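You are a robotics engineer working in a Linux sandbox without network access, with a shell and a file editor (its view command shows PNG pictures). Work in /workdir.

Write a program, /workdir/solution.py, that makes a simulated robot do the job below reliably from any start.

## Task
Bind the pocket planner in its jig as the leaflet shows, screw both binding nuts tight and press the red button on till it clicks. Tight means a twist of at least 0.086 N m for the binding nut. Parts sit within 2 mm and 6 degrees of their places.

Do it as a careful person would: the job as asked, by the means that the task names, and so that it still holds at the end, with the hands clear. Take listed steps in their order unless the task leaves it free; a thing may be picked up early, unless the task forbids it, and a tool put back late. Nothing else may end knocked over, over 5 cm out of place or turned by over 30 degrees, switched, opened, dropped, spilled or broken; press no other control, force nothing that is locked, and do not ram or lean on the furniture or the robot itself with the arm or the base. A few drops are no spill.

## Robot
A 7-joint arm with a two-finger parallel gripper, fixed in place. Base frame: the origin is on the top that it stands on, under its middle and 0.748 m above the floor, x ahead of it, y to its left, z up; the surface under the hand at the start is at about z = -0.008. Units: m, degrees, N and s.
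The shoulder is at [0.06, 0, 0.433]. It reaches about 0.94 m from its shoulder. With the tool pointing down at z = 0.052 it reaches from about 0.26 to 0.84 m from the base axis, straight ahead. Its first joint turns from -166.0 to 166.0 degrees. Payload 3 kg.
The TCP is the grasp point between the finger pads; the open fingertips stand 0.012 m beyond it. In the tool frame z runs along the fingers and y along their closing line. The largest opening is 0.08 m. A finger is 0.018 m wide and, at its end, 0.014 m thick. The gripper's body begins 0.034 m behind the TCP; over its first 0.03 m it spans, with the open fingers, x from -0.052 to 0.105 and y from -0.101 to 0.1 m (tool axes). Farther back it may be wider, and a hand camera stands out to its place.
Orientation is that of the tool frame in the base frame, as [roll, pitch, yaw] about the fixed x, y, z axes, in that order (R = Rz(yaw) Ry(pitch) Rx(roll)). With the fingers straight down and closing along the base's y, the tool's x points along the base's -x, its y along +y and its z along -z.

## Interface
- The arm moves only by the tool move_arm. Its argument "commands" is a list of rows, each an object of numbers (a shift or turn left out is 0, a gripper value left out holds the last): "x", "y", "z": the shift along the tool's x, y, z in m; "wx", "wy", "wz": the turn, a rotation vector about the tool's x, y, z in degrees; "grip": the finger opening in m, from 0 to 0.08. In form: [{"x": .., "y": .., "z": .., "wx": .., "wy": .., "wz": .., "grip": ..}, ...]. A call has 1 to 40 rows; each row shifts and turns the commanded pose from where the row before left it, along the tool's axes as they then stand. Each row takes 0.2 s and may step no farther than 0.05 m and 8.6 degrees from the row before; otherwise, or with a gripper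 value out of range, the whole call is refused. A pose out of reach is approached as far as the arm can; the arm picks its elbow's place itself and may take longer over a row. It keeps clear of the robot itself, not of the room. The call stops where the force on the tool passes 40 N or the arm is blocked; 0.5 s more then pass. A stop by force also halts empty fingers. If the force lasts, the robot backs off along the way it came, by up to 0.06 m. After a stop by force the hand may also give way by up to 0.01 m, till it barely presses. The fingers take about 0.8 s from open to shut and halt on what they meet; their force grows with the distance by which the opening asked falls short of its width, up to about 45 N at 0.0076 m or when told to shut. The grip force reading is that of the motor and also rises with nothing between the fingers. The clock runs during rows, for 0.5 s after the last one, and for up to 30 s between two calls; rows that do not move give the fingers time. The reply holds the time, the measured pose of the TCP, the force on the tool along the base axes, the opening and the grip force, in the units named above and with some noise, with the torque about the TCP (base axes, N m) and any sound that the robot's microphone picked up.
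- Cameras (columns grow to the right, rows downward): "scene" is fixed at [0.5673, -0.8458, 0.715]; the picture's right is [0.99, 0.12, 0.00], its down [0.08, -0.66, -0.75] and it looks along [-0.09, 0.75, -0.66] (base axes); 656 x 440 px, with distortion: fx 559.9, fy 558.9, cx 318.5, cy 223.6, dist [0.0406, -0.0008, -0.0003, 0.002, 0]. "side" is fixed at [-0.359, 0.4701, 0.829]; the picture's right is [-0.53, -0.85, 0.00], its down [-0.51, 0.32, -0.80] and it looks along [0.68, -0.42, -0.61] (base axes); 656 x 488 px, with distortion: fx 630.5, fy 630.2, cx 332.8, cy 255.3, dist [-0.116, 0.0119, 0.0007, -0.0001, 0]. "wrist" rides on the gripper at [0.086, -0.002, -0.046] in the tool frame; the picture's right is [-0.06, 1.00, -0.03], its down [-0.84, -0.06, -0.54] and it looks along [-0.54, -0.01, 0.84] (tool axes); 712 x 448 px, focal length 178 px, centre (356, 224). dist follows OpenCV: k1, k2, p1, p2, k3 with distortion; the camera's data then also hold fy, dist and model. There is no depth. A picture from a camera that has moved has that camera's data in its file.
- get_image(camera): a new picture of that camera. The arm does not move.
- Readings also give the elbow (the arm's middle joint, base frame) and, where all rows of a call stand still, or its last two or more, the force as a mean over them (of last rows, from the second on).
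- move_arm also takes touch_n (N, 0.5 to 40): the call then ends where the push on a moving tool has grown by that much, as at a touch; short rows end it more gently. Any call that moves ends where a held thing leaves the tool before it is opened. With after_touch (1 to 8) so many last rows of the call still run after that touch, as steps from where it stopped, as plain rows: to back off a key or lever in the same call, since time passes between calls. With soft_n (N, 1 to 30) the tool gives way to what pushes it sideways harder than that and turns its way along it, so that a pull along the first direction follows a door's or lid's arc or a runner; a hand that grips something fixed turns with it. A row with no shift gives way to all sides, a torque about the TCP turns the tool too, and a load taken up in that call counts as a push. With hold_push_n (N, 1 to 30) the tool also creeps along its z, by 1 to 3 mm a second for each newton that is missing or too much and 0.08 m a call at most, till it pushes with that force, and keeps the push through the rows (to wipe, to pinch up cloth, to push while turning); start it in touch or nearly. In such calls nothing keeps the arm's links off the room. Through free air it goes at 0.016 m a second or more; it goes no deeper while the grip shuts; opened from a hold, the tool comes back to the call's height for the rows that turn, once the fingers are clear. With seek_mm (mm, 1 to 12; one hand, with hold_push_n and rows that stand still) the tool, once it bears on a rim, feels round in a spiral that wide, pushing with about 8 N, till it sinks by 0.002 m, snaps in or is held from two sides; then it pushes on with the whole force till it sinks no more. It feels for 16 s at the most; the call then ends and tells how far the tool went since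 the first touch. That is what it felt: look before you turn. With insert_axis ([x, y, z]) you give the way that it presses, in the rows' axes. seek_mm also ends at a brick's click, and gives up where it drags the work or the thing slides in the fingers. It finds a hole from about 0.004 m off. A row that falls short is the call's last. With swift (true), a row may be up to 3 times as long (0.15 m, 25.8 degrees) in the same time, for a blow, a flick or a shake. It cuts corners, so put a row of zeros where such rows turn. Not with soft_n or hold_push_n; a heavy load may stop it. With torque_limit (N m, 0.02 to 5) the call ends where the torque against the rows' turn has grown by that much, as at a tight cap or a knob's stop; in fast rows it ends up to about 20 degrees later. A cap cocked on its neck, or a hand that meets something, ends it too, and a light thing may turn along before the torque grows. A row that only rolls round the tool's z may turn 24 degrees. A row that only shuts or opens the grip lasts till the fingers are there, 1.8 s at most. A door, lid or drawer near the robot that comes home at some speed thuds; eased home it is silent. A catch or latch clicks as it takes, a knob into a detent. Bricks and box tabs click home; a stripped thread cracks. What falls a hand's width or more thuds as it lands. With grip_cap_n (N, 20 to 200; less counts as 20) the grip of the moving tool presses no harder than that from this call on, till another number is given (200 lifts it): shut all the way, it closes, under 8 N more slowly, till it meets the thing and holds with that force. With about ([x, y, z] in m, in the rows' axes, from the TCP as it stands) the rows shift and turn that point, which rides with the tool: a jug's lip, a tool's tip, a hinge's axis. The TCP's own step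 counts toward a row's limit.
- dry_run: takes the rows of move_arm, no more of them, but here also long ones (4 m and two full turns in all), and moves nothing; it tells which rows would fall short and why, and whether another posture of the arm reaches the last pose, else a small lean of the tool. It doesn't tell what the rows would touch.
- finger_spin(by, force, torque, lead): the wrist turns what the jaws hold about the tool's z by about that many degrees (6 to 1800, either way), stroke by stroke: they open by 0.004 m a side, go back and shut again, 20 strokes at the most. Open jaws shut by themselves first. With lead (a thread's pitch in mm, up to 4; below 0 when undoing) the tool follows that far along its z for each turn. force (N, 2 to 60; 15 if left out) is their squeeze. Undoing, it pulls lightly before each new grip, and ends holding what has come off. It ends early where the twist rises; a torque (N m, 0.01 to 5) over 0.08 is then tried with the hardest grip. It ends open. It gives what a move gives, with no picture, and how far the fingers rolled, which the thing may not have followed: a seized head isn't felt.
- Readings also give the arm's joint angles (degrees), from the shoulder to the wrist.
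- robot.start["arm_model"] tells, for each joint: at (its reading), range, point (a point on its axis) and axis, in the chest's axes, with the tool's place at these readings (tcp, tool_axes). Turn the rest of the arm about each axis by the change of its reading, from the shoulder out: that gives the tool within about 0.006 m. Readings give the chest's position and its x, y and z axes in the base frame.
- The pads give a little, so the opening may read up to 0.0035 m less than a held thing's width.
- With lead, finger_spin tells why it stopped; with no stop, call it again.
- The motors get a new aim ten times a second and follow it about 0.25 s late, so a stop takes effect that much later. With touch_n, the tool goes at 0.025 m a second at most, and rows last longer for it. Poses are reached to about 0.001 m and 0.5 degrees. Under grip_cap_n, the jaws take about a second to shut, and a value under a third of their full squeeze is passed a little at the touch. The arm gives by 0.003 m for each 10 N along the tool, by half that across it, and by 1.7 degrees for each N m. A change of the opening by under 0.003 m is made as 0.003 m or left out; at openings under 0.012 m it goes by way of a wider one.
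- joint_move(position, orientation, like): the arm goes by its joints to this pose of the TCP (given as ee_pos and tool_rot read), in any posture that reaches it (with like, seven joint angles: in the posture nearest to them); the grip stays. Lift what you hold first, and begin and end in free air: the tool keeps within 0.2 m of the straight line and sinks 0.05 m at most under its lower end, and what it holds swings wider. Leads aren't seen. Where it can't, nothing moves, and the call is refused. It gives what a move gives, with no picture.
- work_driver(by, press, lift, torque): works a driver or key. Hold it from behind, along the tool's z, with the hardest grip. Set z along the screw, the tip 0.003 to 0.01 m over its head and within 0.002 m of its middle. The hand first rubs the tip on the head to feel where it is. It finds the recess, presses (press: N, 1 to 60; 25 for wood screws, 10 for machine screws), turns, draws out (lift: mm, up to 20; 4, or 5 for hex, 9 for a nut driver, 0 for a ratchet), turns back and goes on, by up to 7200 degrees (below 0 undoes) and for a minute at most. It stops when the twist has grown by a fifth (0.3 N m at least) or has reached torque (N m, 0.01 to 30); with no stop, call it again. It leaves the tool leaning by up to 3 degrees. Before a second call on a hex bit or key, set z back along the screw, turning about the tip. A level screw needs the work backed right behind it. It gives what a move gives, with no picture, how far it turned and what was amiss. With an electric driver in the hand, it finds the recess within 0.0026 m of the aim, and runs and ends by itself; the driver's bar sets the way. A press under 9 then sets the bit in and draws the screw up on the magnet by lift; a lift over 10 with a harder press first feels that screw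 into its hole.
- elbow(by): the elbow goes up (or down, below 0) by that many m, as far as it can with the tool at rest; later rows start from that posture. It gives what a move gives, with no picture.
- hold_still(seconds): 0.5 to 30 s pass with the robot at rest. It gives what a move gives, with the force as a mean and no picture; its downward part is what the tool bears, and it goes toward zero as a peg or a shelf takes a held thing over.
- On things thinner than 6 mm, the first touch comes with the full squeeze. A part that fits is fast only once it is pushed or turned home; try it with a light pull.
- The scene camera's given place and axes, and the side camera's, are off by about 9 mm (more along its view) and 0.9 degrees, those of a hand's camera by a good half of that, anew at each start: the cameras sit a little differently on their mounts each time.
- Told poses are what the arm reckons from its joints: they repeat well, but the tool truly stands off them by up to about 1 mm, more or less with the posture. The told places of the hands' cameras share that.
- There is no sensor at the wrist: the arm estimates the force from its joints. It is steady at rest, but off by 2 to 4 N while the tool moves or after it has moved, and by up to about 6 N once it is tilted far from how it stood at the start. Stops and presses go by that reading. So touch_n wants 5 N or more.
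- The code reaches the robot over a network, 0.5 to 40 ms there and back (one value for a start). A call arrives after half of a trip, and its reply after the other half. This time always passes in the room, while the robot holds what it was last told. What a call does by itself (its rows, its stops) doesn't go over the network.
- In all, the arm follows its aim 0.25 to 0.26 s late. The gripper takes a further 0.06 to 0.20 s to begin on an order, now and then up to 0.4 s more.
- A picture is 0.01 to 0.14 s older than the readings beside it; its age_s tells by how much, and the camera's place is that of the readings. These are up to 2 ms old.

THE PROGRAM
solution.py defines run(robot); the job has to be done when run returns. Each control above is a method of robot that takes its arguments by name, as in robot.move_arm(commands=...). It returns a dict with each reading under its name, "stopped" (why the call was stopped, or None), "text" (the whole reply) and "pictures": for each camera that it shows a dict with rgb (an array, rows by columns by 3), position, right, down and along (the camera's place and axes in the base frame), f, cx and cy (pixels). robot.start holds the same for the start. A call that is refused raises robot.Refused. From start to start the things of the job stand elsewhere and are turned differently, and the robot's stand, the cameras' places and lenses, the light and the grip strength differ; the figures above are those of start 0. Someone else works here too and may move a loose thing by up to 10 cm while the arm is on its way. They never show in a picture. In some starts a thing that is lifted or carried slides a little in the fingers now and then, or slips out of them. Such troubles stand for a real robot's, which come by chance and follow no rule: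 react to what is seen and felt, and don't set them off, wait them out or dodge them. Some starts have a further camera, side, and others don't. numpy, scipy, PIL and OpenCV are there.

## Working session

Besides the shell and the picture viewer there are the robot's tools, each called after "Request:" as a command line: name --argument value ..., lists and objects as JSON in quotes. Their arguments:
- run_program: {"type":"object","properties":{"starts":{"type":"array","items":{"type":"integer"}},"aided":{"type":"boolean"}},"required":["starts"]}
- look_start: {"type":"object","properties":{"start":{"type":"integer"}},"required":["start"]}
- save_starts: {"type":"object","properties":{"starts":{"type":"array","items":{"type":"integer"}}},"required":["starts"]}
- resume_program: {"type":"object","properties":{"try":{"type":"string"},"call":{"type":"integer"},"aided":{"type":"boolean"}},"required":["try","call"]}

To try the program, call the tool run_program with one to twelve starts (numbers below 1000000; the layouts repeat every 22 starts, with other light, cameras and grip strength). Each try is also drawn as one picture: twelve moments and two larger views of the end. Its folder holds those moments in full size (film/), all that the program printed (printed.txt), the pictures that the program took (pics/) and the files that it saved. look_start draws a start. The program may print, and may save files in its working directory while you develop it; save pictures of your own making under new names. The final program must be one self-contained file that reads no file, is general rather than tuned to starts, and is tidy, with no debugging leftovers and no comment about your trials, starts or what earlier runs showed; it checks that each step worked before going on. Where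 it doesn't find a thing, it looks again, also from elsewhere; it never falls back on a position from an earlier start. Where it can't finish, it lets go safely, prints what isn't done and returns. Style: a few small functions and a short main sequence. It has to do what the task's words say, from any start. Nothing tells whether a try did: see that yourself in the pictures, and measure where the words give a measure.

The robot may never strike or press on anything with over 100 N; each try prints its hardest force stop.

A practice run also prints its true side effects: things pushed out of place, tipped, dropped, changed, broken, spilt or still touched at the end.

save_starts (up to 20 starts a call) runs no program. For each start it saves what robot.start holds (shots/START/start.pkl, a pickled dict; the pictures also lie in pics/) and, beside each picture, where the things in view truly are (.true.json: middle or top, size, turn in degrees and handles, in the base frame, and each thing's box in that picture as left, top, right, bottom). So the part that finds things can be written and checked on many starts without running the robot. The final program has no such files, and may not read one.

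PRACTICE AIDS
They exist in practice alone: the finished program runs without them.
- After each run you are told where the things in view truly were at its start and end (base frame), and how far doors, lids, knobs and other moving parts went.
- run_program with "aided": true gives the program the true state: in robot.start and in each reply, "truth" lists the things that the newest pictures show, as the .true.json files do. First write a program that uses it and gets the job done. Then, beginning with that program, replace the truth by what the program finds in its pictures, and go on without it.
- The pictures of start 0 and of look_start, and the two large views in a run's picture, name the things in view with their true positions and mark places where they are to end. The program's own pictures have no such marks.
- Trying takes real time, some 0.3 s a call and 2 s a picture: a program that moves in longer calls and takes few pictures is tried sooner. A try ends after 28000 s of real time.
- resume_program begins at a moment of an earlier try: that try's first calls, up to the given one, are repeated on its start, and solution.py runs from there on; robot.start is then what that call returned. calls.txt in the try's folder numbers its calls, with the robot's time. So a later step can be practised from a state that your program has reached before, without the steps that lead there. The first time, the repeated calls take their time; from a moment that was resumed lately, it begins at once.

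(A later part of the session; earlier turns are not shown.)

View /workdir/tmp/a.png

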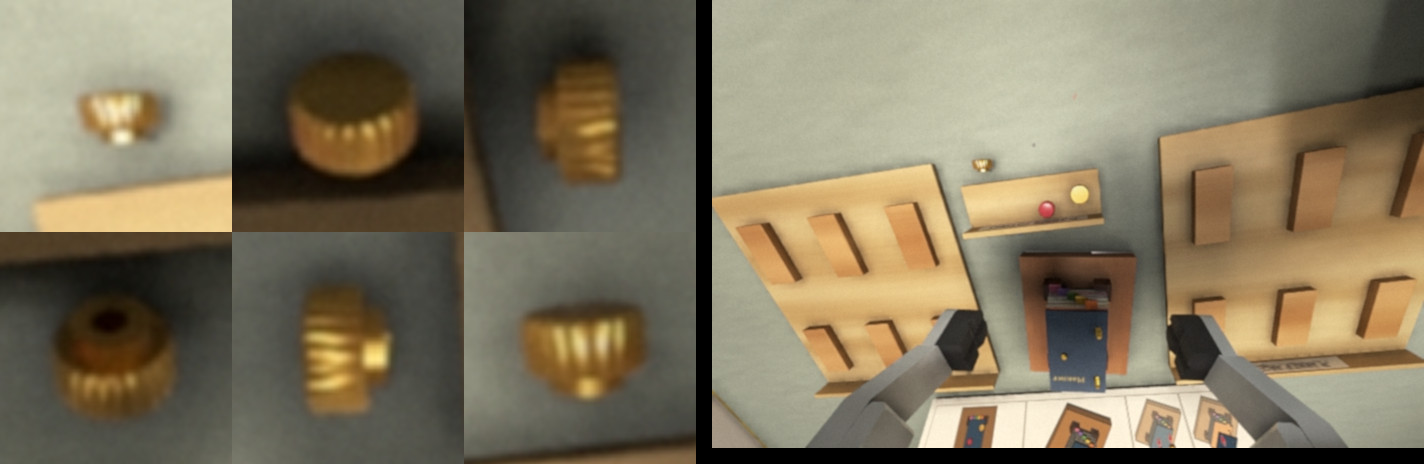

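```bash
cd /workdir && ls && wc -l src/* && cat src/10_head.py src/20_models.py
```

```text
build.sh
crop.py
dv.py
e1.py
e2.py
e3.py
e4.py
e5.py
ed.py
exp_base.py
jt.py
logwrap.py
mfit.py
mkres.py
mont.py
old
pics
pics.py
runs
shots
sm.sh
solution.py
src
start0
t1.py
t10.py
t11.py
t2.py
t3.py
t4.py
t5.py
t6.py
t7.py
t8.py
t9.py
tmp
truth.py
vt.py
   85 src/10_head.py
   44 src/20_models.py
  267 src/30_vision.py
  144 src/40_arm.py
  189 src/50_place.py
  246 src/60_sheets.py
   10 src/90_main.py
  985 total
"""Bind the pocket planner: stack it in the jig, screw on the nuts, press on the button.

Every part is measured by fitting the edges of a small model to the hand camera's pictures.
Poses are 4 x 4 matrices in metres. Models are in nominal millimetres, with z up from the
part's underside; their true scale is measured together with the camera's mount.
"""
from collections import namedtuple
from itertools import product

import cv2
import numpy as np
from numpy.linalg import inv, norm
from scipy.optimize import linear_sum_assignment
from scipy.spatial.transform import Rotation


class Trouble(Exception):
    """A step did not work."""


# ---------------------------------------------------------------- geometry

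def shift(x=0.0, y=0.0, z=0.0):
    pose = np.eye(4)
    pose[:3, 3] = x, y, z
    return pose


def turn(x=0.0, y=0.0, z=0.0):
    """The turn by a rotation vector in degrees."""
    pose = np.eye(4)
    pose[:3, :3] = Rotation.from_rotvec([x, y, z], degrees=True).as_matrix()
    return pose


def apply(pose, points):
    return np.asarray(points, float) @ pose[:3, :3].T + pose[:3, 3]


def place(pose):
    return pose[:3, 3]


def rotvec(pose):
    return Rotation.from_matrix(pose[:3, :3]).as_rotvec(degrees=True)


def bearing(vector):
    return np.degrees(np.arctan2(vector[1], vector[0]))


def heading(pose):
    return bearing(pose[:2, 0])


def unit(vectors):
    return vectors / (norm(vectors, axis=-1, keepdims=True) + 1e-12)


def at_height(points, z):
    return np.column_stack([points, np.full(len(points), z)])


def levelled(pose):
    return shift(*place(pose)) @ turn(z=heading(pose))


def slant(pose):
    return np.degrees(np.arccos(min(pose[2, 2], 1)))


def apart(first, second):
    """The level distance between two poses."""
    return norm((place(first) - place(second))[:2])


def raised(pose, height):
    return shift(z=height) @ pose


def spun(pose, angle):
    """The pose turned about the upright through itself."""
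    return shift(*place(pose)) @ turn(z=angle) @ shift(*-place(pose)) @ pose


# ---------------------------------------------------------------- models

Prism = namedtuple("Prism", "outline bottom top solid", defaults=[True])


def slab(half_x, half_y, bottom, top):
    return Prism(np.array([(-1, -1), (1, -1), (1, 1), (-1, 1)]) * [half_x, half_y], bottom, top)


def rod(centre, radius, bottom, top):
    angles = np.radians(np.arange(0, 360, 15))
    return Prism(centre + radius * np.c_[np.cos(angles), np.sin(angles)], bottom, top)


def punched(thickness):
    holes = [Prism(rod(post, 3.35, 0, 0).outline[::-1], 0, thickness, False) for post in POSTS]
    return [slab(27.75, 49.7, 0, thickness)] + holes


def posts(bottom):
    return [prism for post in POSTS for prism in (rod(post, 2.48, bottom, 40.9), rod(post, 1.46, POST_TOP, POST_TOP))]


def guide(side_x, side_y):
    corner = [(28.9, 37), (34.4, 37), (34.4, 56.4), (17, 56.4), (17, 50.9), (28.9, 50.9)]
    return Prism((np.array(corner) * [side_x, side_y])[::side_x * side_y], -8, 5)


POSTS, POST_TOP, STUD, GUIDE_TOP = [(-19, 30), (-19, -30)], 42.2, (12, 0), 5
JIG = [slab(59.55, 79.6, -25.3, -8.15), slab(22.7, 44.7, -8, 0)] + [guide(*s) for s in product((1, -1), (1, -1))]
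BACK = [slab(27.75, 49.7, 0, 3)] + posts(3)
FRONT = punched(3) + [rod(STUD, 3, 3, 6.5)]
PAGE, DIVIDER = punched(4), punched(1.5)
NUT = [rod((0, 0), 4.6, 0, 3), rod((0, 0), 8.5, 3, 10.9)]
BUTTON = [rod((0, 0), 7.9, 0, 7), rod((0, 0), 6.5, 9, 9)]

# Rough tints: log of red / green, log of blue / green, a third of the log of brightness.
TINTS = {"cover": (-0.35, 0.3, -0.7), "page": (0.04, -0.09, 0), "pink": (0.92, 0.14, -0.1),
         "purple": (0.63, 0.78, -0.2), "green": (-0.6, -1.08, -0.3), "yellow": (0.3, -1.78, -0.1),
         "orange": (0.91, -1.35, -0.1)}
DIVIDERS = list(TINTS)[2:]
Part = namedtuple("Part", "name colour model")
```

```bash
cd /workdir && cat src/30_vision.py
```

```text
# ---------------------------------------------------------------- seeing

class Calibration:
    """How the hand camera truly sits, and how many metres a model's millimetre is."""

    def __init__(self):
        self.mount, self.mm = np.eye(4), 0.001


class View:
    """A picture and its camera; `blocks` are corner sets of what hides the scene in it."""

    def __init__(self, picture, calibration, blocks=()):
        self.rgb, self.focal, self.calibration = picture["rgb"], picture["f"], calibration
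        self.centre = np.array([picture["cx"], picture["cy"]]) - 0.5
        self.told = shift(*picture["position"])
        axes = np.c_[picture["right"], picture["down"], picture["along"]]
        self.told[:3, :3] = Rotation.from_matrix(axes).as_matrix()
        self.light = cv2.GaussianBlur((self.rgb.astype(np.float32) / 255) ** 2.2, (0, 0), 0.6)
        self.hidden = np.pad(np.zeros_like(self.rgb[3:-3, 3:-3, 0]), 3, constant_values=1)
        for corners in blocks:
            self.paint(self.hidden, corners, 5)

    @property
    def pose(self):
        return self.told @ self.calibration.mount

    def pixels(self, points):
        local = apply(inv(self.pose), points)
        return local[..., :2] / np.maximum(local[..., 2:], 0.005) * self.focal + self.centre

    def rays(self, pixels):
        return unit(at_height((pixels - self.centre) / self.focal, 1)) @ self.pose[:3, :3].T

    def paint(self, mask, points, rim):
        hull = cv2.convexHull(np.round(self.pixels(points)).astype(np.int32))
        cv2.fillConvexPoly(mask, hull, 1)
        cv2.polylines(mask, [hull], True, 1, rim)


def sample(image, pixels, how=cv2.INTER_CUBIC):
    grid = pixels.astype(np.float32).reshape(len(pixels), -1, 2)
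    values = cv2.remap(image, grid, None, how, borderMode=cv2.BORDER_REPLICATE)
    return values.reshape(pixels.shape[:-1] + image.shape[2:])


def prism_edges(view, prism, frame):
    """Rows of point, direction and doubt (pixels) along the edges that face the camera."""
    eye = apply(inv(frame), place(view.pose))
    corners, height = prism.outline, prism.top - prism.bottom
    sides = np.roll(corners, -1, 0) - corners
    faces = ((eye[:2] - corners) * sides[:, ::-1]) @ [1, -1] > 0
    counts = np.maximum(norm(sides, axis=1) // 2.5, 1).astype(int)
    side = np.repeat(np.arange(len(sides)), counts)
    spots = corners[side] + sides[side] * np.concatenate([(np.arange(n) + 0.5) / n for n in counts])[:, None]
    top, bottom = at_height(spots, prism.top), at_height(spots, prism.bottom)
    along = at_height(unit(sides[side]), 0)
    wall = abs(unit(np.cross(top - eye, along))[:, 2]) * height * view.focal / norm(top - eye, axis=1)
    wall *= faces[side]
    if not prism.solid:
        exits = spots + (eye[:2] - spots) * height / eye[2] - corners.mean(0)
        wall *= norm(exits, axis=1) < norm(spots - corners.mean(0), axis=1)
    wide, sharp = wall > 3, np.zeros(len(wall))
    rows = [np.c_[top, along, sharp][wide | (wall == 0) & (faces[side] | (eye[2] > prism.top))], np.c_[bottom, along, sharp][wide],
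            np.c_[(top + bottom) / 2, along, wall / 2][~wide & (wall > 0)]]
    for i in np.nonzero(faces != np.roll(faces, 1))[0] if wall.max() > 6 and prism.solid else ():
        rows += [[[*corners[i], z, 0, 0, 1, 0]] for z in np.arange(prism.bottom + 2, prism.top - 1, 2)]
    return np.vstack(rows)


def model_edges(view, model, pose):
    """The unhidden edge points of a model: places, directions, doubts and prism numbers."""
    if (inv(pose) @ view.pose)[2, 3] < 0:
        pose = pose @ turn(x=180)
        model = [prism._replace(bottom=-prism.top, top=-prism.bottom) for prism in reversed(model)]
    frame = pose @ np.diag([view.calibration.mm] * 3 + [1])
    hidden, rows = view.hidden.copy(), []
    for number, prism in reversed(list(enumerate(model))):
        edges = prism_edges(view, prism, frame)
        free = sample(hidden, view.pixels(apply(frame, edges[:, :3])), cv2.INTER_NEAREST) == 0
        rows.append(at_height(edges[free], number))
        if prism.solid:
            view.paint(hidden, apply(frame, prism_corners(prism)), 3)
    rows = np.vstack(rows)
    return apply(frame, rows[:, :3]), rows[:, 3:6] @ pose[:3, :3].T, rows[:, 6], rows[:, 7]


def prism_corners(prism):
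    return np.vstack([at_height(prism.outline, z) for z in (prism.bottom, prism.top)])


def find_edges(view, points, directions, reach):
    """Seek each edge across its direction: unit normals, offsets (NaN for none) and contrasts."""
    pixels = view.pixels(points)
    along = unit(view.pixels(points + 1e-4 * directions) - pixels)
    across, steps = along[:, ::-1] * [-1, 1], np.arange(-reach - 1, reach + 1.1, 0.5)
    line = pixels[:, None] + across[:, None] * steps[:, None]
    before, middle, after = (sample(view.light, line + k * along[:, None]) for k in (-1, 0, 1))
    profile = np.maximum(before + middle + after, 0) / 3
    slope = profile[:, 2:] - profile[:, :-2]
    rise, level = norm(slope, axis=2), profile[:, 2:-2].mean(2) + 0.004
    left, peak, right = rise[:, :-2], rise[:, 1:-1], rise[:, 2:]
    strength = peak / level ** 0.55
    good = (peak >= left) & (peak > right) & (strength > 0.03) & (peak > norm(after - before, axis=2)[:, 2:-2])
    merit = good * np.sqrt(strength) * np.exp(-0.5 * (steps[2:-2] / reach) ** 2)
    best = np.arange(len(points)), merit.argmax(1)
    offsets = steps[2:-2] + 0.25 * (left - right) / np.minimum(left - 2 * peak + right, -1e-9)
    contrast = np.tanh(2 * slope[:, 1:-1].mean(2) / level)
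    return across, np.where(good[best], offsets[best], np.nan), contrast[best]


def edge_equations(view, model, pose, reach):
    """Rows of: slopes by pose (6), camera mount (6), scale and glare; offset, doubt, prism."""
    points, directions, doubts, numbers = model_edges(view, model, pose)
    if not len(points):
        return np.zeros((0, 17))
    across, offsets, contrast = find_edges(view, points, directions, reach)
    local, arms = apply(inv(view.pose), points), points - place(pose)
    pull = np.c_[across, -(across * local[:, :2]).sum(1) / local[:, 2]] * view.focal / local[:, 2:]
    world = pull @ view.pose[:3, :3].T
    return np.c_[world, np.radians(np.cross(arms, world)), -pull, np.radians(np.cross(pull, local)),
                 (arms * world).sum(1), -contrast, offsets + 0.1 * contrast, doubts, numbers]


Fit = namedtuple("Fit", "pose body detail whole")


def fit(views, model, pose, rise=0.01, tilt=0.0, reach=6, calibrate=False):
    """Fit a model to the views. `rise` and `tilt` say how unsure its height and level are.

    The result tells which share of the edges was found: of its body, of its details and of the whole.
    """
    calibration = views[0].calibration
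    freedom = np.r_[0.02, 0.02, rise, tilt, tilt, 20, np.repeat([0.005, 1, 0.05], [3, 3, 1]) * calibrate, 0.1]
    total = np.zeros(14)
    for span in np.round(2 * np.geomspace(reach, 1.5, 6)) / 2:
        rows = np.vstack([edge_equations(view, model, pose, span) for view in views])
        found = rows[np.isfinite(rows[:, 14])]
        slopes, offsets, step = found[:, :14] * freedom, found[:, 14], np.zeros(14)
        for spread in np.geomspace(span, span / 5, 5):
            weighted = slopes.T / (spread ** 2 + found[:, 15] ** 2 + (offsets - slopes @ step) ** 2) / 4
            step = np.linalg.solve(weighted @ slopes + np.eye(14), weighted @ offsets - total)
        total[:13] += step[:13]
        step = step * freedom
        pose = shift(*place(pose) + step[:3]) @ turn(*step[3:6]) @ shift(*-place(pose)) @ pose
        calibration.mount = calibration.mount @ shift(*step[6:9]) @ turn(*step[9:12])
        calibration.mm *= 1 + step[12]
    hits = abs(rows[:, 14] - rows[:, 13] * step[13]) < 0.65 + rows[:, 15] + 0.0002 * norm(rows[:, :3], axis=1)
    body = rows[:, 16] == 0
    return Fit(pose, *(hits[some].sum() / max(some.sum(), 20) for some in (body, ~body, body | ~body)))


def edge_field(view, centre, radius, pitch):
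    """The level plane round `centre` as seen from above: its points, and its edges with doubled angles."""
    steps = np.arange(-radius, radius, pitch)
    points = centre + np.stack([*np.meshgrid(steps, steps), np.zeros((len(steps),) * 2)], -1)
    pixels = view.pixels(points)
    shade = cv2.GaussianBlur(np.log(sample(view.light, pixels, cv2.INTER_LINEAR) + 0.01), (0, 0), 1)
    slope = cv2.Sobel(shade, -1, 1, 0) + 1j * cv2.Sobel(shade, -1, 0, 1)
    slope = (slope - 0.6 * slope.mean(2, keepdims=True)) ** 2
    return points, slope.sum(2) / (abs(slope).sum(2) + 0.05) * (sample(view.hidden, pixels, cv2.INTER_NEAREST) == 0)


def search(view, model, centre, radius, count):
    """The level poses within `radius` of `centre` at which the model's outline matches best."""
    mm, body = view.calibration.mm, model[0]
    size = norm(body.outline, axis=1).max()
    half = int(np.clip(size / 1.6, 10, 50))
    pitch, lift = size * mm / half, np.array([0, 0, body.top * mm])
    points, field = edge_field(view, centre + lift, radius + size * mm, pitch)
    field = np.dstack([field.real, field.imag]).astype(np.float32)
    outline = body.outline @ [1, 1j] * mm / pitch
    sides = np.roll(outline, -1) - outline
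    spots = outline + sides * np.linspace(0.05, 0.95, 24)[:, None]
    yaws, scores = np.arange(0, 180 if len(outline) == 4 else 1, 3), []
    for spin in np.exp(1j * np.radians(yaws)):
        kernel, cells = np.zeros((2 * half + 1,) * 2, complex), np.round(spots * spin) + half * (1 + 1j)
        np.add.at(kernel, (cells.imag.astype(int), cells.real.astype(int)), -(sides * spin / abs(sides)) ** 2)
        kernel = np.dstack([kernel.real, kernel.imag]).astype(np.float32) / spots.size
        scores.append(cv2.matchTemplate(field, kernel, cv2.TM_CCORR))
    best, which = np.max(scores, 0), np.argmax(scores, 0)
    peaks = np.argwhere((best == cv2.dilate(best, np.ones((7, 7)))) & (best > 0.25))
    peaks = sorted(map(tuple, peaks), key=lambda peak: -best[peak])[:count]
    return [shift(*points[i + half, j + half] - lift) @ turn(z=yaws[which[i, j]]) for i, j in peaks]


def quality(found):
    return found.body + found.detail


def both_ways(poses):
    return [pose @ turn(z=flip) for pose in poses for flip in (0, 180)]


def tints_at(view, points):
    """The tint at each point, NaN where it is hidden."""
    pixels = view.pixels(points)
    shade = np.log(sample(view.light, pixels, cv2.INTER_LINEAR) + 0.01)
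    tints = np.stack([shade[..., 0] - shade[..., 1], shade[..., 2] - shade[..., 1], shade.max(-1) / 3], -1)
    return np.where(sample(view.hidden, pixels, cv2.INTER_NEAREST)[..., None], np.nan, tints)


def sheet_tint(view, pose):
    """The tint of a sheet's face, and how patchy the face is."""
    face = at_height(list(product(range(-12, 21, 4), range(-42, 43, 6))), 2) * view.calibration.mm
    tints = tints_at(view, apply(pose, face))
    tints = tints[np.isfinite(tints[:, 0])]
    if len(tints) < len(face) / 2:
        return np.zeros(3), np.inf
    tint = np.median(tints, 0)
    return tint, np.percentile(norm((tints - tint)[:, :2], axis=1), 70)


def see_sheets(views, centre, radius):
    """Fits and tints of the sheets in some distant views, each sheet once."""
    seen, kept = [], []
    for view in views:
        for guess in search(view, PAGE, centre, radius, 24):
            found = max((fit([view], DIVIDER, pose, tilt=4, reach=3) for pose in both_ways([guess])), key=quality)
            seen.append((found, *sheet_tint(view, found.pose)))
    for found, tint, patchy in sorted(seen, key=lambda entry: -quality(entry[0]) - entry[0].body):
        if found.body > 0.7 and patchy < 0.25 and all(apart(found.pose, f.pose) > 0.03 for f, _ in kept):
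            kept.append((found, tint))
    return kept


def stereo_points(first, second):
    """Where the features that two views share are."""
    sift = cv2.SIFT_create(contrastThreshold=0.02)
    (spots, looks), (twins, twin_looks) = (sift.detectAndCompute(v.rgb, 1 - v.hidden) for v in (first, second))
    pairs = [a for a, b in cv2.BFMatcher().knnMatch(looks, twin_looks, k=2) if a.distance < 0.8 * b.distance]
    rays = first.rays(np.array([spots[pair.queryIdx].pt for pair in pairs]))
    others = second.rays(np.array([twins[pair.trainIdx].pt for pair in pairs]))
    base, normals = place(second.pose) - place(first.pose), np.cross(rays, others)
    depths = (np.cross(base, others) * normals).sum(1) / (normals ** 2).sum(1)
    return (place(first.pose) + rays * depths[:, None])[(abs(unit(normals) @ base) < 0.003) & (depths > 0.1)]


def leaning_plane(points, desk):
    """The leaning plane that holds the most points: origin on the desk, y up it, z out of its face."""
    a, b, c = points[np.random.default_rng(0).integers(len(points), size=(3, 1000))]
    normals = unit(np.cross(b - a, c - a))
    near = (abs(((points[:, None] - a) * normals).sum(2)) < 0.004) & (abs(abs(normals[:, 2]) - 0.5) < 0.3)
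    face = points[near[:, near.sum(0).argmax()]]
    if len(face) < 20:
        return None
    normal = np.linalg.svd(face - face.mean(0))[2][2]
    normal *= np.sign(normal[2])
    pose = shift(*face.mean(0)) @ turn(z=bearing(normal) + 90) @ turn(x=np.degrees(np.arccos(normal[2])))
    return pose @ shift(y=(desk - pose[2, 3]) / pose[2, 1])


def read_dividers(views, leaflet):
    """The colours that the leaflet's steps 4, 6, 8, 10 and 12 add, or None if they can't be read."""
    steps = np.array([(0, 0.243), (0.142, 0.243), (-0.142, 0.154), (0, 0.154), (0.142, 0.154)])
    patch = steps[:, None] + np.array(list(product((-0.005, 0, 0.005), repeat=2)))
    inks, readings = np.array([TINTS[colour][:2] for colour in DIVIDERS]), []
    for x, y in product(np.arange(-0.2, 0.2, 0.004), np.arange(-0.024, 0.025, 0.004)):
        points = apply(leaflet @ shift(x, y), at_height(patch.reshape(-1, 2), 0)).reshape(5, -1, 3)
        tints = np.array([tints_at(view, points)[..., :2] for view in views])
        costs = np.nan_to_num(norm(tints[..., None, :] - inks, axis=-1).mean(2), nan=1).min(0)
        readings.append((costs[linear_sum_assignment(costs ** 2)].mean(), linear_sum_assignment(costs ** 2)[1]))
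    cost, order = min(readings, key=lambda reading: reading[0])
    say('read', cost, order)
    return [DIVIDERS[index] for index in order] if cost < 0.8 else None
```

```bash
cd /workdir && cat src/40_arm.py src/50_place.py
```

```text
# ---------------------------------------------------------------- moving

SHOULDER = np.array([0.06, 0, 0.433])
DOWN = turn(x=180)
FINGERTIP = 0.012
PALM = np.array(list(product((-0.025, 0.02), (-0.1, 0, 0.1), (-0.034, -0.064))))
BRACKETS = np.array(list(product((-0.052, 0.105), (-0.025, 0.025), (-0.034, -0.064))))


def hand_at(position, yaw, lean=0.0):
    """The tool pointing down with its camera toward `yaw`; a positive lean raises the camera."""
    return shift(*position) @ turn(z=yaw) @ DOWN @ turn(y=lean)


def azimuth(pose):
    return bearing(place(pose) - SHOULDER)


def distance(pose):
    return apart(pose, shift(*SHOULDER))


def polar(angle, radius, z):
    return np.array([SHOULDER[0] + radius * np.cos(np.radians(angle)), radius * np.sin(np.radians(angle)), z])


def within(pose, near, far):
    """The pose moved toward or away from the robot until its distance is in this range."""
    spot = polar(azimuth(pose), np.clip(distance(pose), near, far), pose[2, 3])
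    return shift(*spot - place(pose)) @ pose


def overstretched(hand):
    wrist = apply(inv(hand), SHOULDER) + [0, 0, 0.207]
    return np.hypot(norm(wrist[:2]) - 0.088, wrist[2]) > 0.715


def fingers(opening):
    """The corners of both fingers in the tool's frame."""
    section = [(0, FINGERTIP), (0.014, FINGERTIP), (0, -0.04), (0.028, -0.04)]
    return np.array([[(x, side * (opening / 2 + y), z) for x in (-0.009, 0.009) for y, z in section]
                     for side in (1, -1)])


class Arm:
    """The robot's controls, worked by poses in the base frame."""

    def __init__(self, robot):
        self.robot, self.reply, self.calibration = robot, robot.start, Calibration()
        self.aim = self.pose

    @property
    def pose(self):
        angles = Rotation.from_euler("xyz", self.reply["tool_rot"], degrees=True)
        return shift(*self.reply["ee_pos"]) @ turn(*angles.as_rotvec(degrees=True))

    def path(self, goals, step=0.04, twist=8):
        """Poses along straight lines through the goals, turning the way that the wrist has room."""
        path, wrist = [self.aim], self.reply["joint angles"][6]
        for goal in goals:
            start = path[-1]
            spin = (heading(goal) - heading(start) + 180) % 360 - 180
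            wrist += azimuth(goal) - azimuth(start)
            if not -225 < wrist - spin < 135:
                spin += 360 * np.sign(wrist - spin)
            wrist -= spin
            way, rest = place(goal) - place(start), rotvec(inv(turn(z=spin) @ start) @ goal)
            count = int(max(norm(way) / step, (abs(spin) + norm(rest)) / twist) + 0.999)
            path += [shift(*t * way) @ spun(start, t * spin) @ turn(*t * rest) for t in np.arange(1, count + 1) / count]
        return path

    def rows(self, goals, step, twist):
        path = self.path(goals, step, twist)
        steps = [inv(a) @ b for a, b in zip(path, path[1:])]
        return [dict(zip(("x", "y", "z", "wx", "wy", "wz"), map(float, [*place(s), *rotvec(s)]))) for s in steps]

    def try_move(self, *goals, step=0.04, rest=0, **options):
        """Go through the goals; false if something stopped the tool on its way."""
        rows = self.rows(goals, step, 8) + [{"x": 0}] * rest
        for first in range(0, len(rows), 40):
            self.reply = self.robot.move_arm(commands=rows[first:first + 40], **options)
            if self.reply["stopped"]:
                self.aim = self.pose
                return False
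        self.aim = goals[-1]
        return True

    def move(self, *goals, **options):
        """Go through the goals in free air and come to rest."""
        arrived = self.try_move(*goals, rest=2, **options)
        miss = inv(self.aim) @ self.pose
        if not arrived or norm(place(miss)) > 0.006 or norm(rotvec(miss)) > 4:
            self.aim = self.pose
            raise Trouble(self.reply["stopped"] or "the arm fell short")

    def swing(self, goal):
        """Go to the goal by the joints, with the elbow up and the hand turned as far as the wrist allows."""
        wrist = (azimuth(goal) - heading(goal) + 405) % 360 - 225
        posture = [azimuth(goal), 20, 0, 130, 0, 40, np.clip(wrist, -195, 105)]
        goal = spun(goal, wrist - posture[6])
        angles = Rotation.from_matrix(goal[:3, :3]).as_euler("xyz", degrees=True)
        try:
            self.reply = self.robot.joint_move(position=place(goal).tolist(), orientation=angles.tolist(), like=posture)
        except self.robot.Refused as refused:
            say('Refused swing', refused, self.reply["joint angles"])
            return self.move(goal)
        self.aim = self.pose if self.reply["stopped"] else goal
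        if self.reply["stopped"]:
            raise Trouble(self.reply["stopped"])

    def feel(self, goal, force=5):
        """Creep toward the goal; false if the tool met something first."""
        return self.try_move(goal, step=0.0012, rest=1, touch_n=force)

    def reaches(self, *goals):
        return "fall short" not in self.robot.dry_run(commands=self.rows(goals, 0.2, 30))["text"]

    def settle(self, goal):
        """Come down onto the goal from just above it until friction in the joints leaves little error."""
        lead = np.zeros(3)
        for _ in range(5):
            aim = shift(*lead[:2]) @ spun(goal, lead[2])
            self.move(raised(aim, 0.008), aim)
            error = np.r_[(place(self.pose) - place(goal))[:2], rotvec(self.pose @ inv(goal))[2]]
            say('      settle', error * [1e3, 1e3, 1])
            if norm(error[:2]) < 0.00035 and abs(error[2]) < 0.3:
                return
            lead -= 0.6 * error

    def stir(self, centre):
        """Circle round `centre` in a shrinking spiral."""
        radii = np.linspace(0.0024, 0.0006, 18)
        self.try_move(centre, *[shift(r * np.cos(k), r * np.sin(k)) @ centre for k, r in enumerate(radii)], centre)

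    def grip(self, opening, force=20):
        self.reply = self.robot.move_arm(commands=[{"grip": float(np.clip(opening, 0, 0.08))}], grip_cap_n=force)
        return self.reply["opening"]

    def look(self):
        """A picture from the hand camera."""
        blocks = [apply(self.pose, block) for block in (*fingers(self.reply["opening"]), PALM[::2])]
        return View(self.robot.get_image(camera="wrist")["pictures"]["wrist"], self.calibration, blocks)


# ---------------------------------------------------------------- the workplace

OVERVIEW_HEIGHT, SWING_HEIGHT = 0.42, 0.18


def backed(hand, rise):
    """The hand drawn up, and outward too if it is by the robot's stand."""
    return raised(within(hand, min(distance(hand) + 0.7 * rise, 0.35), 1), rise)


def aloft(pose):
    """The nearest place at which the hand can turn freely."""
    return raised(within(pose, 0.33, 1), max(SWING_HEIGHT - pose[2, 3], 0))


class Workplace:
    """Where the jig, the leaflet and the loose sheets are, and safe ways between them."""

    def __init__(self, arm):
        self.arm, self.jig, self.leaflet = arm, None, None
        self.tints, self.loose, self.stack = dict(TINTS), [], 0

    @property
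    def mm(self):
        return self.arm.calibration.mm

    @property
    def desk(self):
        return self.jig[2, 3] - 28 * self.mm

    def from_above(self, target, back, swing=0.0):
        """A picture from high up, `back` metres nearer to the robot than the target."""
        angle, radius = azimuth(target) + swing, max(distance(target), 0.47) - back
        self.visit(hand_at(polar(angle, radius, OVERVIEW_HEIGHT), angle + 180, 10))
        return self.arm.look()

    def overview(self, swing=0.0):
        return [self.from_above(self.jig, back, swing) for back in (0, 0.12, 0.2)]

    def find_work(self):
        """The middle of the sheets that the cameras show at the start."""
        views = [View(picture, Calibration()) for picture in self.arm.robot.start["pictures"].values()]
        sheets = [found for found, _ in see_sheets(views, np.array([0.35, 0, 0.01]), 0.7) if found.body > 0.85]
        say('work', len(sheets))
        return shift(*np.median([place(found.pose) for found in sheets], 0)) if sheets else self.arm.pose

    def find_jig(self, work):
        for back, swing in (0.1, 0), (0.2, 0), (0.1, 12), (0.1, -12):
            view = self.from_above(work, back, swing)
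            guesses = search(view, JIG, np.array([*place(work)[:2], 0.02]), 0.4, 8)
            found = max((fit([view], JIG, guess, rise=0.03, reach=3) for guess in guesses), key=quality, default=None)
            if found and found.body > 0.8 and found.detail > 0.5:
                return found.pose
        raise Trouble("the jig is not to be seen")

    def see_jig(self, view, rise=0.0):
        """Bring the jig's pose up to date from a view; false if the view doesn't show it."""
        def fitted(guess):
            clear = view.hidden.copy()
            if self.stack:
                view.paint(view.hidden, apply(guess, prism_corners(slab(29, 59, 0, self.stack)) * self.mm), 3)
            found, view.hidden = fit([view], JIG, guess, rise=rise, reach=8), clear
            return found

        found = fitted(self.jig)
        if found.body < 0.85:
            guesses = search(view, JIG, place(self.jig), 0.13, 6)
            found = max([found, *map(fitted, guesses)], key=quality)
        say('    jig', err(found.pose, self.jig)[[0, 1, 2, 5]], found.body, found.detail)
        if found.body < 0.65:
            return False
        self.jig = max(both_ways([found.pose]), key=lambda pose: pose[:3, 0] @ self.jig[:3, 0])
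        return True

    def touch(self, spot, yaw):
        """Press lightly on a spot with the shut fingers; gives its height."""
        self.arm.grip(0)
        self.arm.move(hand_at(spot + [0, 0, 0.07], yaw), hand_at(spot + [0, 0, 0.04], yaw))
        self.arm.feel(raised(self.arm.aim, -0.06))
        height = self.arm.pose[2, 3] - FINGERTIP
        self.arm.move(raised(self.arm.aim, 0.06))
        return height

    def calibrate(self):
        """Measure the camera's mount and the parts' scale on the jig; false if the views disagree."""
        arm, yaw = self.arm, azimuth(self.jig) + 180
        self.visit(hand_at(place(self.jig) + [0, 0, 0.22], yaw, 20))
        views = [arm.look()]
        if not self.see_jig(views[0], rise=0.03):
            return False
        eye = place(views[0].pose)
        scale = (eye[2] - self.touch(place(self.jig), yaw)) / (eye[2] - self.jig[2, 3])
        arm.grip(0.08)
        self.jig[:3, 3] = eye + (place(self.jig) - eye) * scale
        arm.calibration.mm *= scale
        for height, spin in (0.13, 0), (0.06, 0), (0.1, -60), (0.1, 40), (0.1, 130):
            arm.move(hand_at(place(self.jig) + [0, 0, height], yaw + spin))
            views.append(arm.look())
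            for reach in 16, 5:
                self.jig = levelled(fit(views, JIG, self.jig, rise=0, tilt=0.1, reach=reach, calibrate=True).pose)
        checks = [fit([view], JIG, self.jig, rise=0, reach=3) for view in views]
        say('cal', self.mm * 1e3, place(self.jig) * 1e3, place(arm.calibration.mount) * 1e3, rotvec(arm.calibration.mount), np.array([(c.body, apart(c.pose, self.jig) * 1e3) for c in checks]).T.ravel())
        return all(check.body > 0.65 and apart(check.pose, self.jig) < 0.0015 for check in checks)

    def survey(self):
        """Find the jig and the leaflet; gives the order of the dividers that the leaflet shows."""
        work = self.find_work()
        for _ in range(4):
            self.arm.calibration = Calibration()
            self.jig = work = self.find_jig(work)
            if self.calibrate():
                break
        else:
            raise Trouble("the jig could not be measured")
        for swing in 0, 10, -10:
            views = self.overview(swing)
            points = np.vstack([stereo_points(*pair) for pair in zip(views, views[1:])])
            points = points[(points[:, 2] > self.desk + 0.05) & (norm(points - place(self.jig), axis=1) < 0.5)]
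            self.leaflet = leaning_plane(points, self.desk) if len(points) else None
            say('leaflet', len(points), self.leaflet is not None and (heading(self.leaflet), 90 - slant(self.leaflet), apply(inv(levelled(self.leaflet)), place(self.jig))))
            order = self.leaflet is not None and read_dividers(views, self.leaflet)
            if order and self.take_stock(views):
                self.jig = max(both_ways([self.jig]), key=lambda pose: pose[:3, 0] @ self.leaflet[:3, 0])
                return order
        raise Trouble("the leaflet and the sheets could not be made out")

    def sheets_in(self, views):
        seen = see_sheets(views, place(self.jig) - [0, 0, 0.012], 0.5)
        return [(found, tint) for found, tint in seen if (inv(self.leaflet) @ found.pose)[2, 3] > 0]

    def take_stock(self, views):
        """Tell the twelve sheets apart and learn how their colours look here; false if some are missing."""
        seen = self.sheets_in(views)
        colours = ["cover"] * 2 + ["page"] * 5 + DIVIDERS
        if len(seen) < len(colours):
            return False
        costs = np.array([[norm(tint - TINTS[colour]) ** 2 - quality(found) - found.body for found, tint in seen]
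                          for colour in colours])
        chosen = [(colour, *seen[index]) for colour, index in zip(colours, linear_sum_assignment(costs)[1])]
        say('stock', len(seen), [(c, int(f.body * 100), int(f.detail * 100), round(float(norm(t - TINTS[c])), 2)) for c, f, t in chosen], [(int(f.body * 100), int(f.detail * 100)) for f, t in seen if not any(f is c[1] for c in chosen)])
        self.loose = sorted(((colour, found.pose) for colour, found, _ in chosen),
                            key=lambda entry: apart(entry[1], self.jig))
        self.tints = {colour: np.mean([tint for c, _, tint in chosen if c == colour], 0) for colour in TINTS}
        return True

    def colour_of(self, tint):
        return min(self.tints, key=lambda colour: norm(self.tints[colour] - tint))

    def clear(self, hand):
        """Whether the hand's body keeps off the leaflet."""
        corners = apply(inv(self.leaflet) @ hand, np.vstack([PALM, BRACKETS]))
        return not ((corners[:, 2] < 0.008) & (abs(corners[:, 0]) < 0.27)).any()

    def route(self, start, goal):
        """The way to carry a part: up, across at the least safe height, and down."""
        ends = [raised(pose, 0.012 * (pose[2, 3] < self.desk + 0.08)) for pose in (start, goal)]
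        for height in self.desk + np.array([0.095, 0.13, 0.17, 0.22]):
            way = [backed(pose, max(height - pose[2, 3], 0)) for pose in ends]
            way[1:1] = [within(pose, 0.37, 0.72) for pose in way]
            if all(self.clear(pose) for pose in self.arm.path(way) if pose[2, 3] > height - 0.001):
                break
        return [ends[0], *way, ends[1], goal]

    def carry(self, goal):
        self.arm.move(*self.route(self.arm.aim, goal))

    def approach(self, goal):
        return [aloft(self.arm.aim), aloft(goal), backed(goal, max(0.1 - goal[2, 3], 0)), goal]

    def visit(self, goal):
        """Take the empty hand to the goal, over everything on the desk."""
        start, (up, over, *down) = self.arm.aim, self.approach(goal)
        if start[2, 3] < self.desk + 0.085 or apart(start, goal) > 0.1 or norm(rotvec(inv(start) @ goal)) > 30:
            self.arm.try_move(backed(start, max(0.1 - start[2, 3], 0)), up)
            self.arm.swing(over)
        self.arm.move(*down)

    def view_of(self, target, yaw=None, height=0.1, aside=-0.045):
        """A picture from close above the target; from its far side where the robot's stand may hide it."""
        yaw = azimuth(target) + 180 * (distance(target) > 0.33) if yaw is None else yaw
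        low = within(hand_at(place(target), yaw) @ shift(aside), 0.27, 0.72) @ turn(y=12)
        for rise in np.arange(4) * 0.03:
            hand = raised(low, height + rise)
            if self.clear(hand) and (distance(hand) > 0.35 or self.arm.reaches(*self.approach(hand))):
                break
        self.visit(hand)
        return self.arm.look()
```

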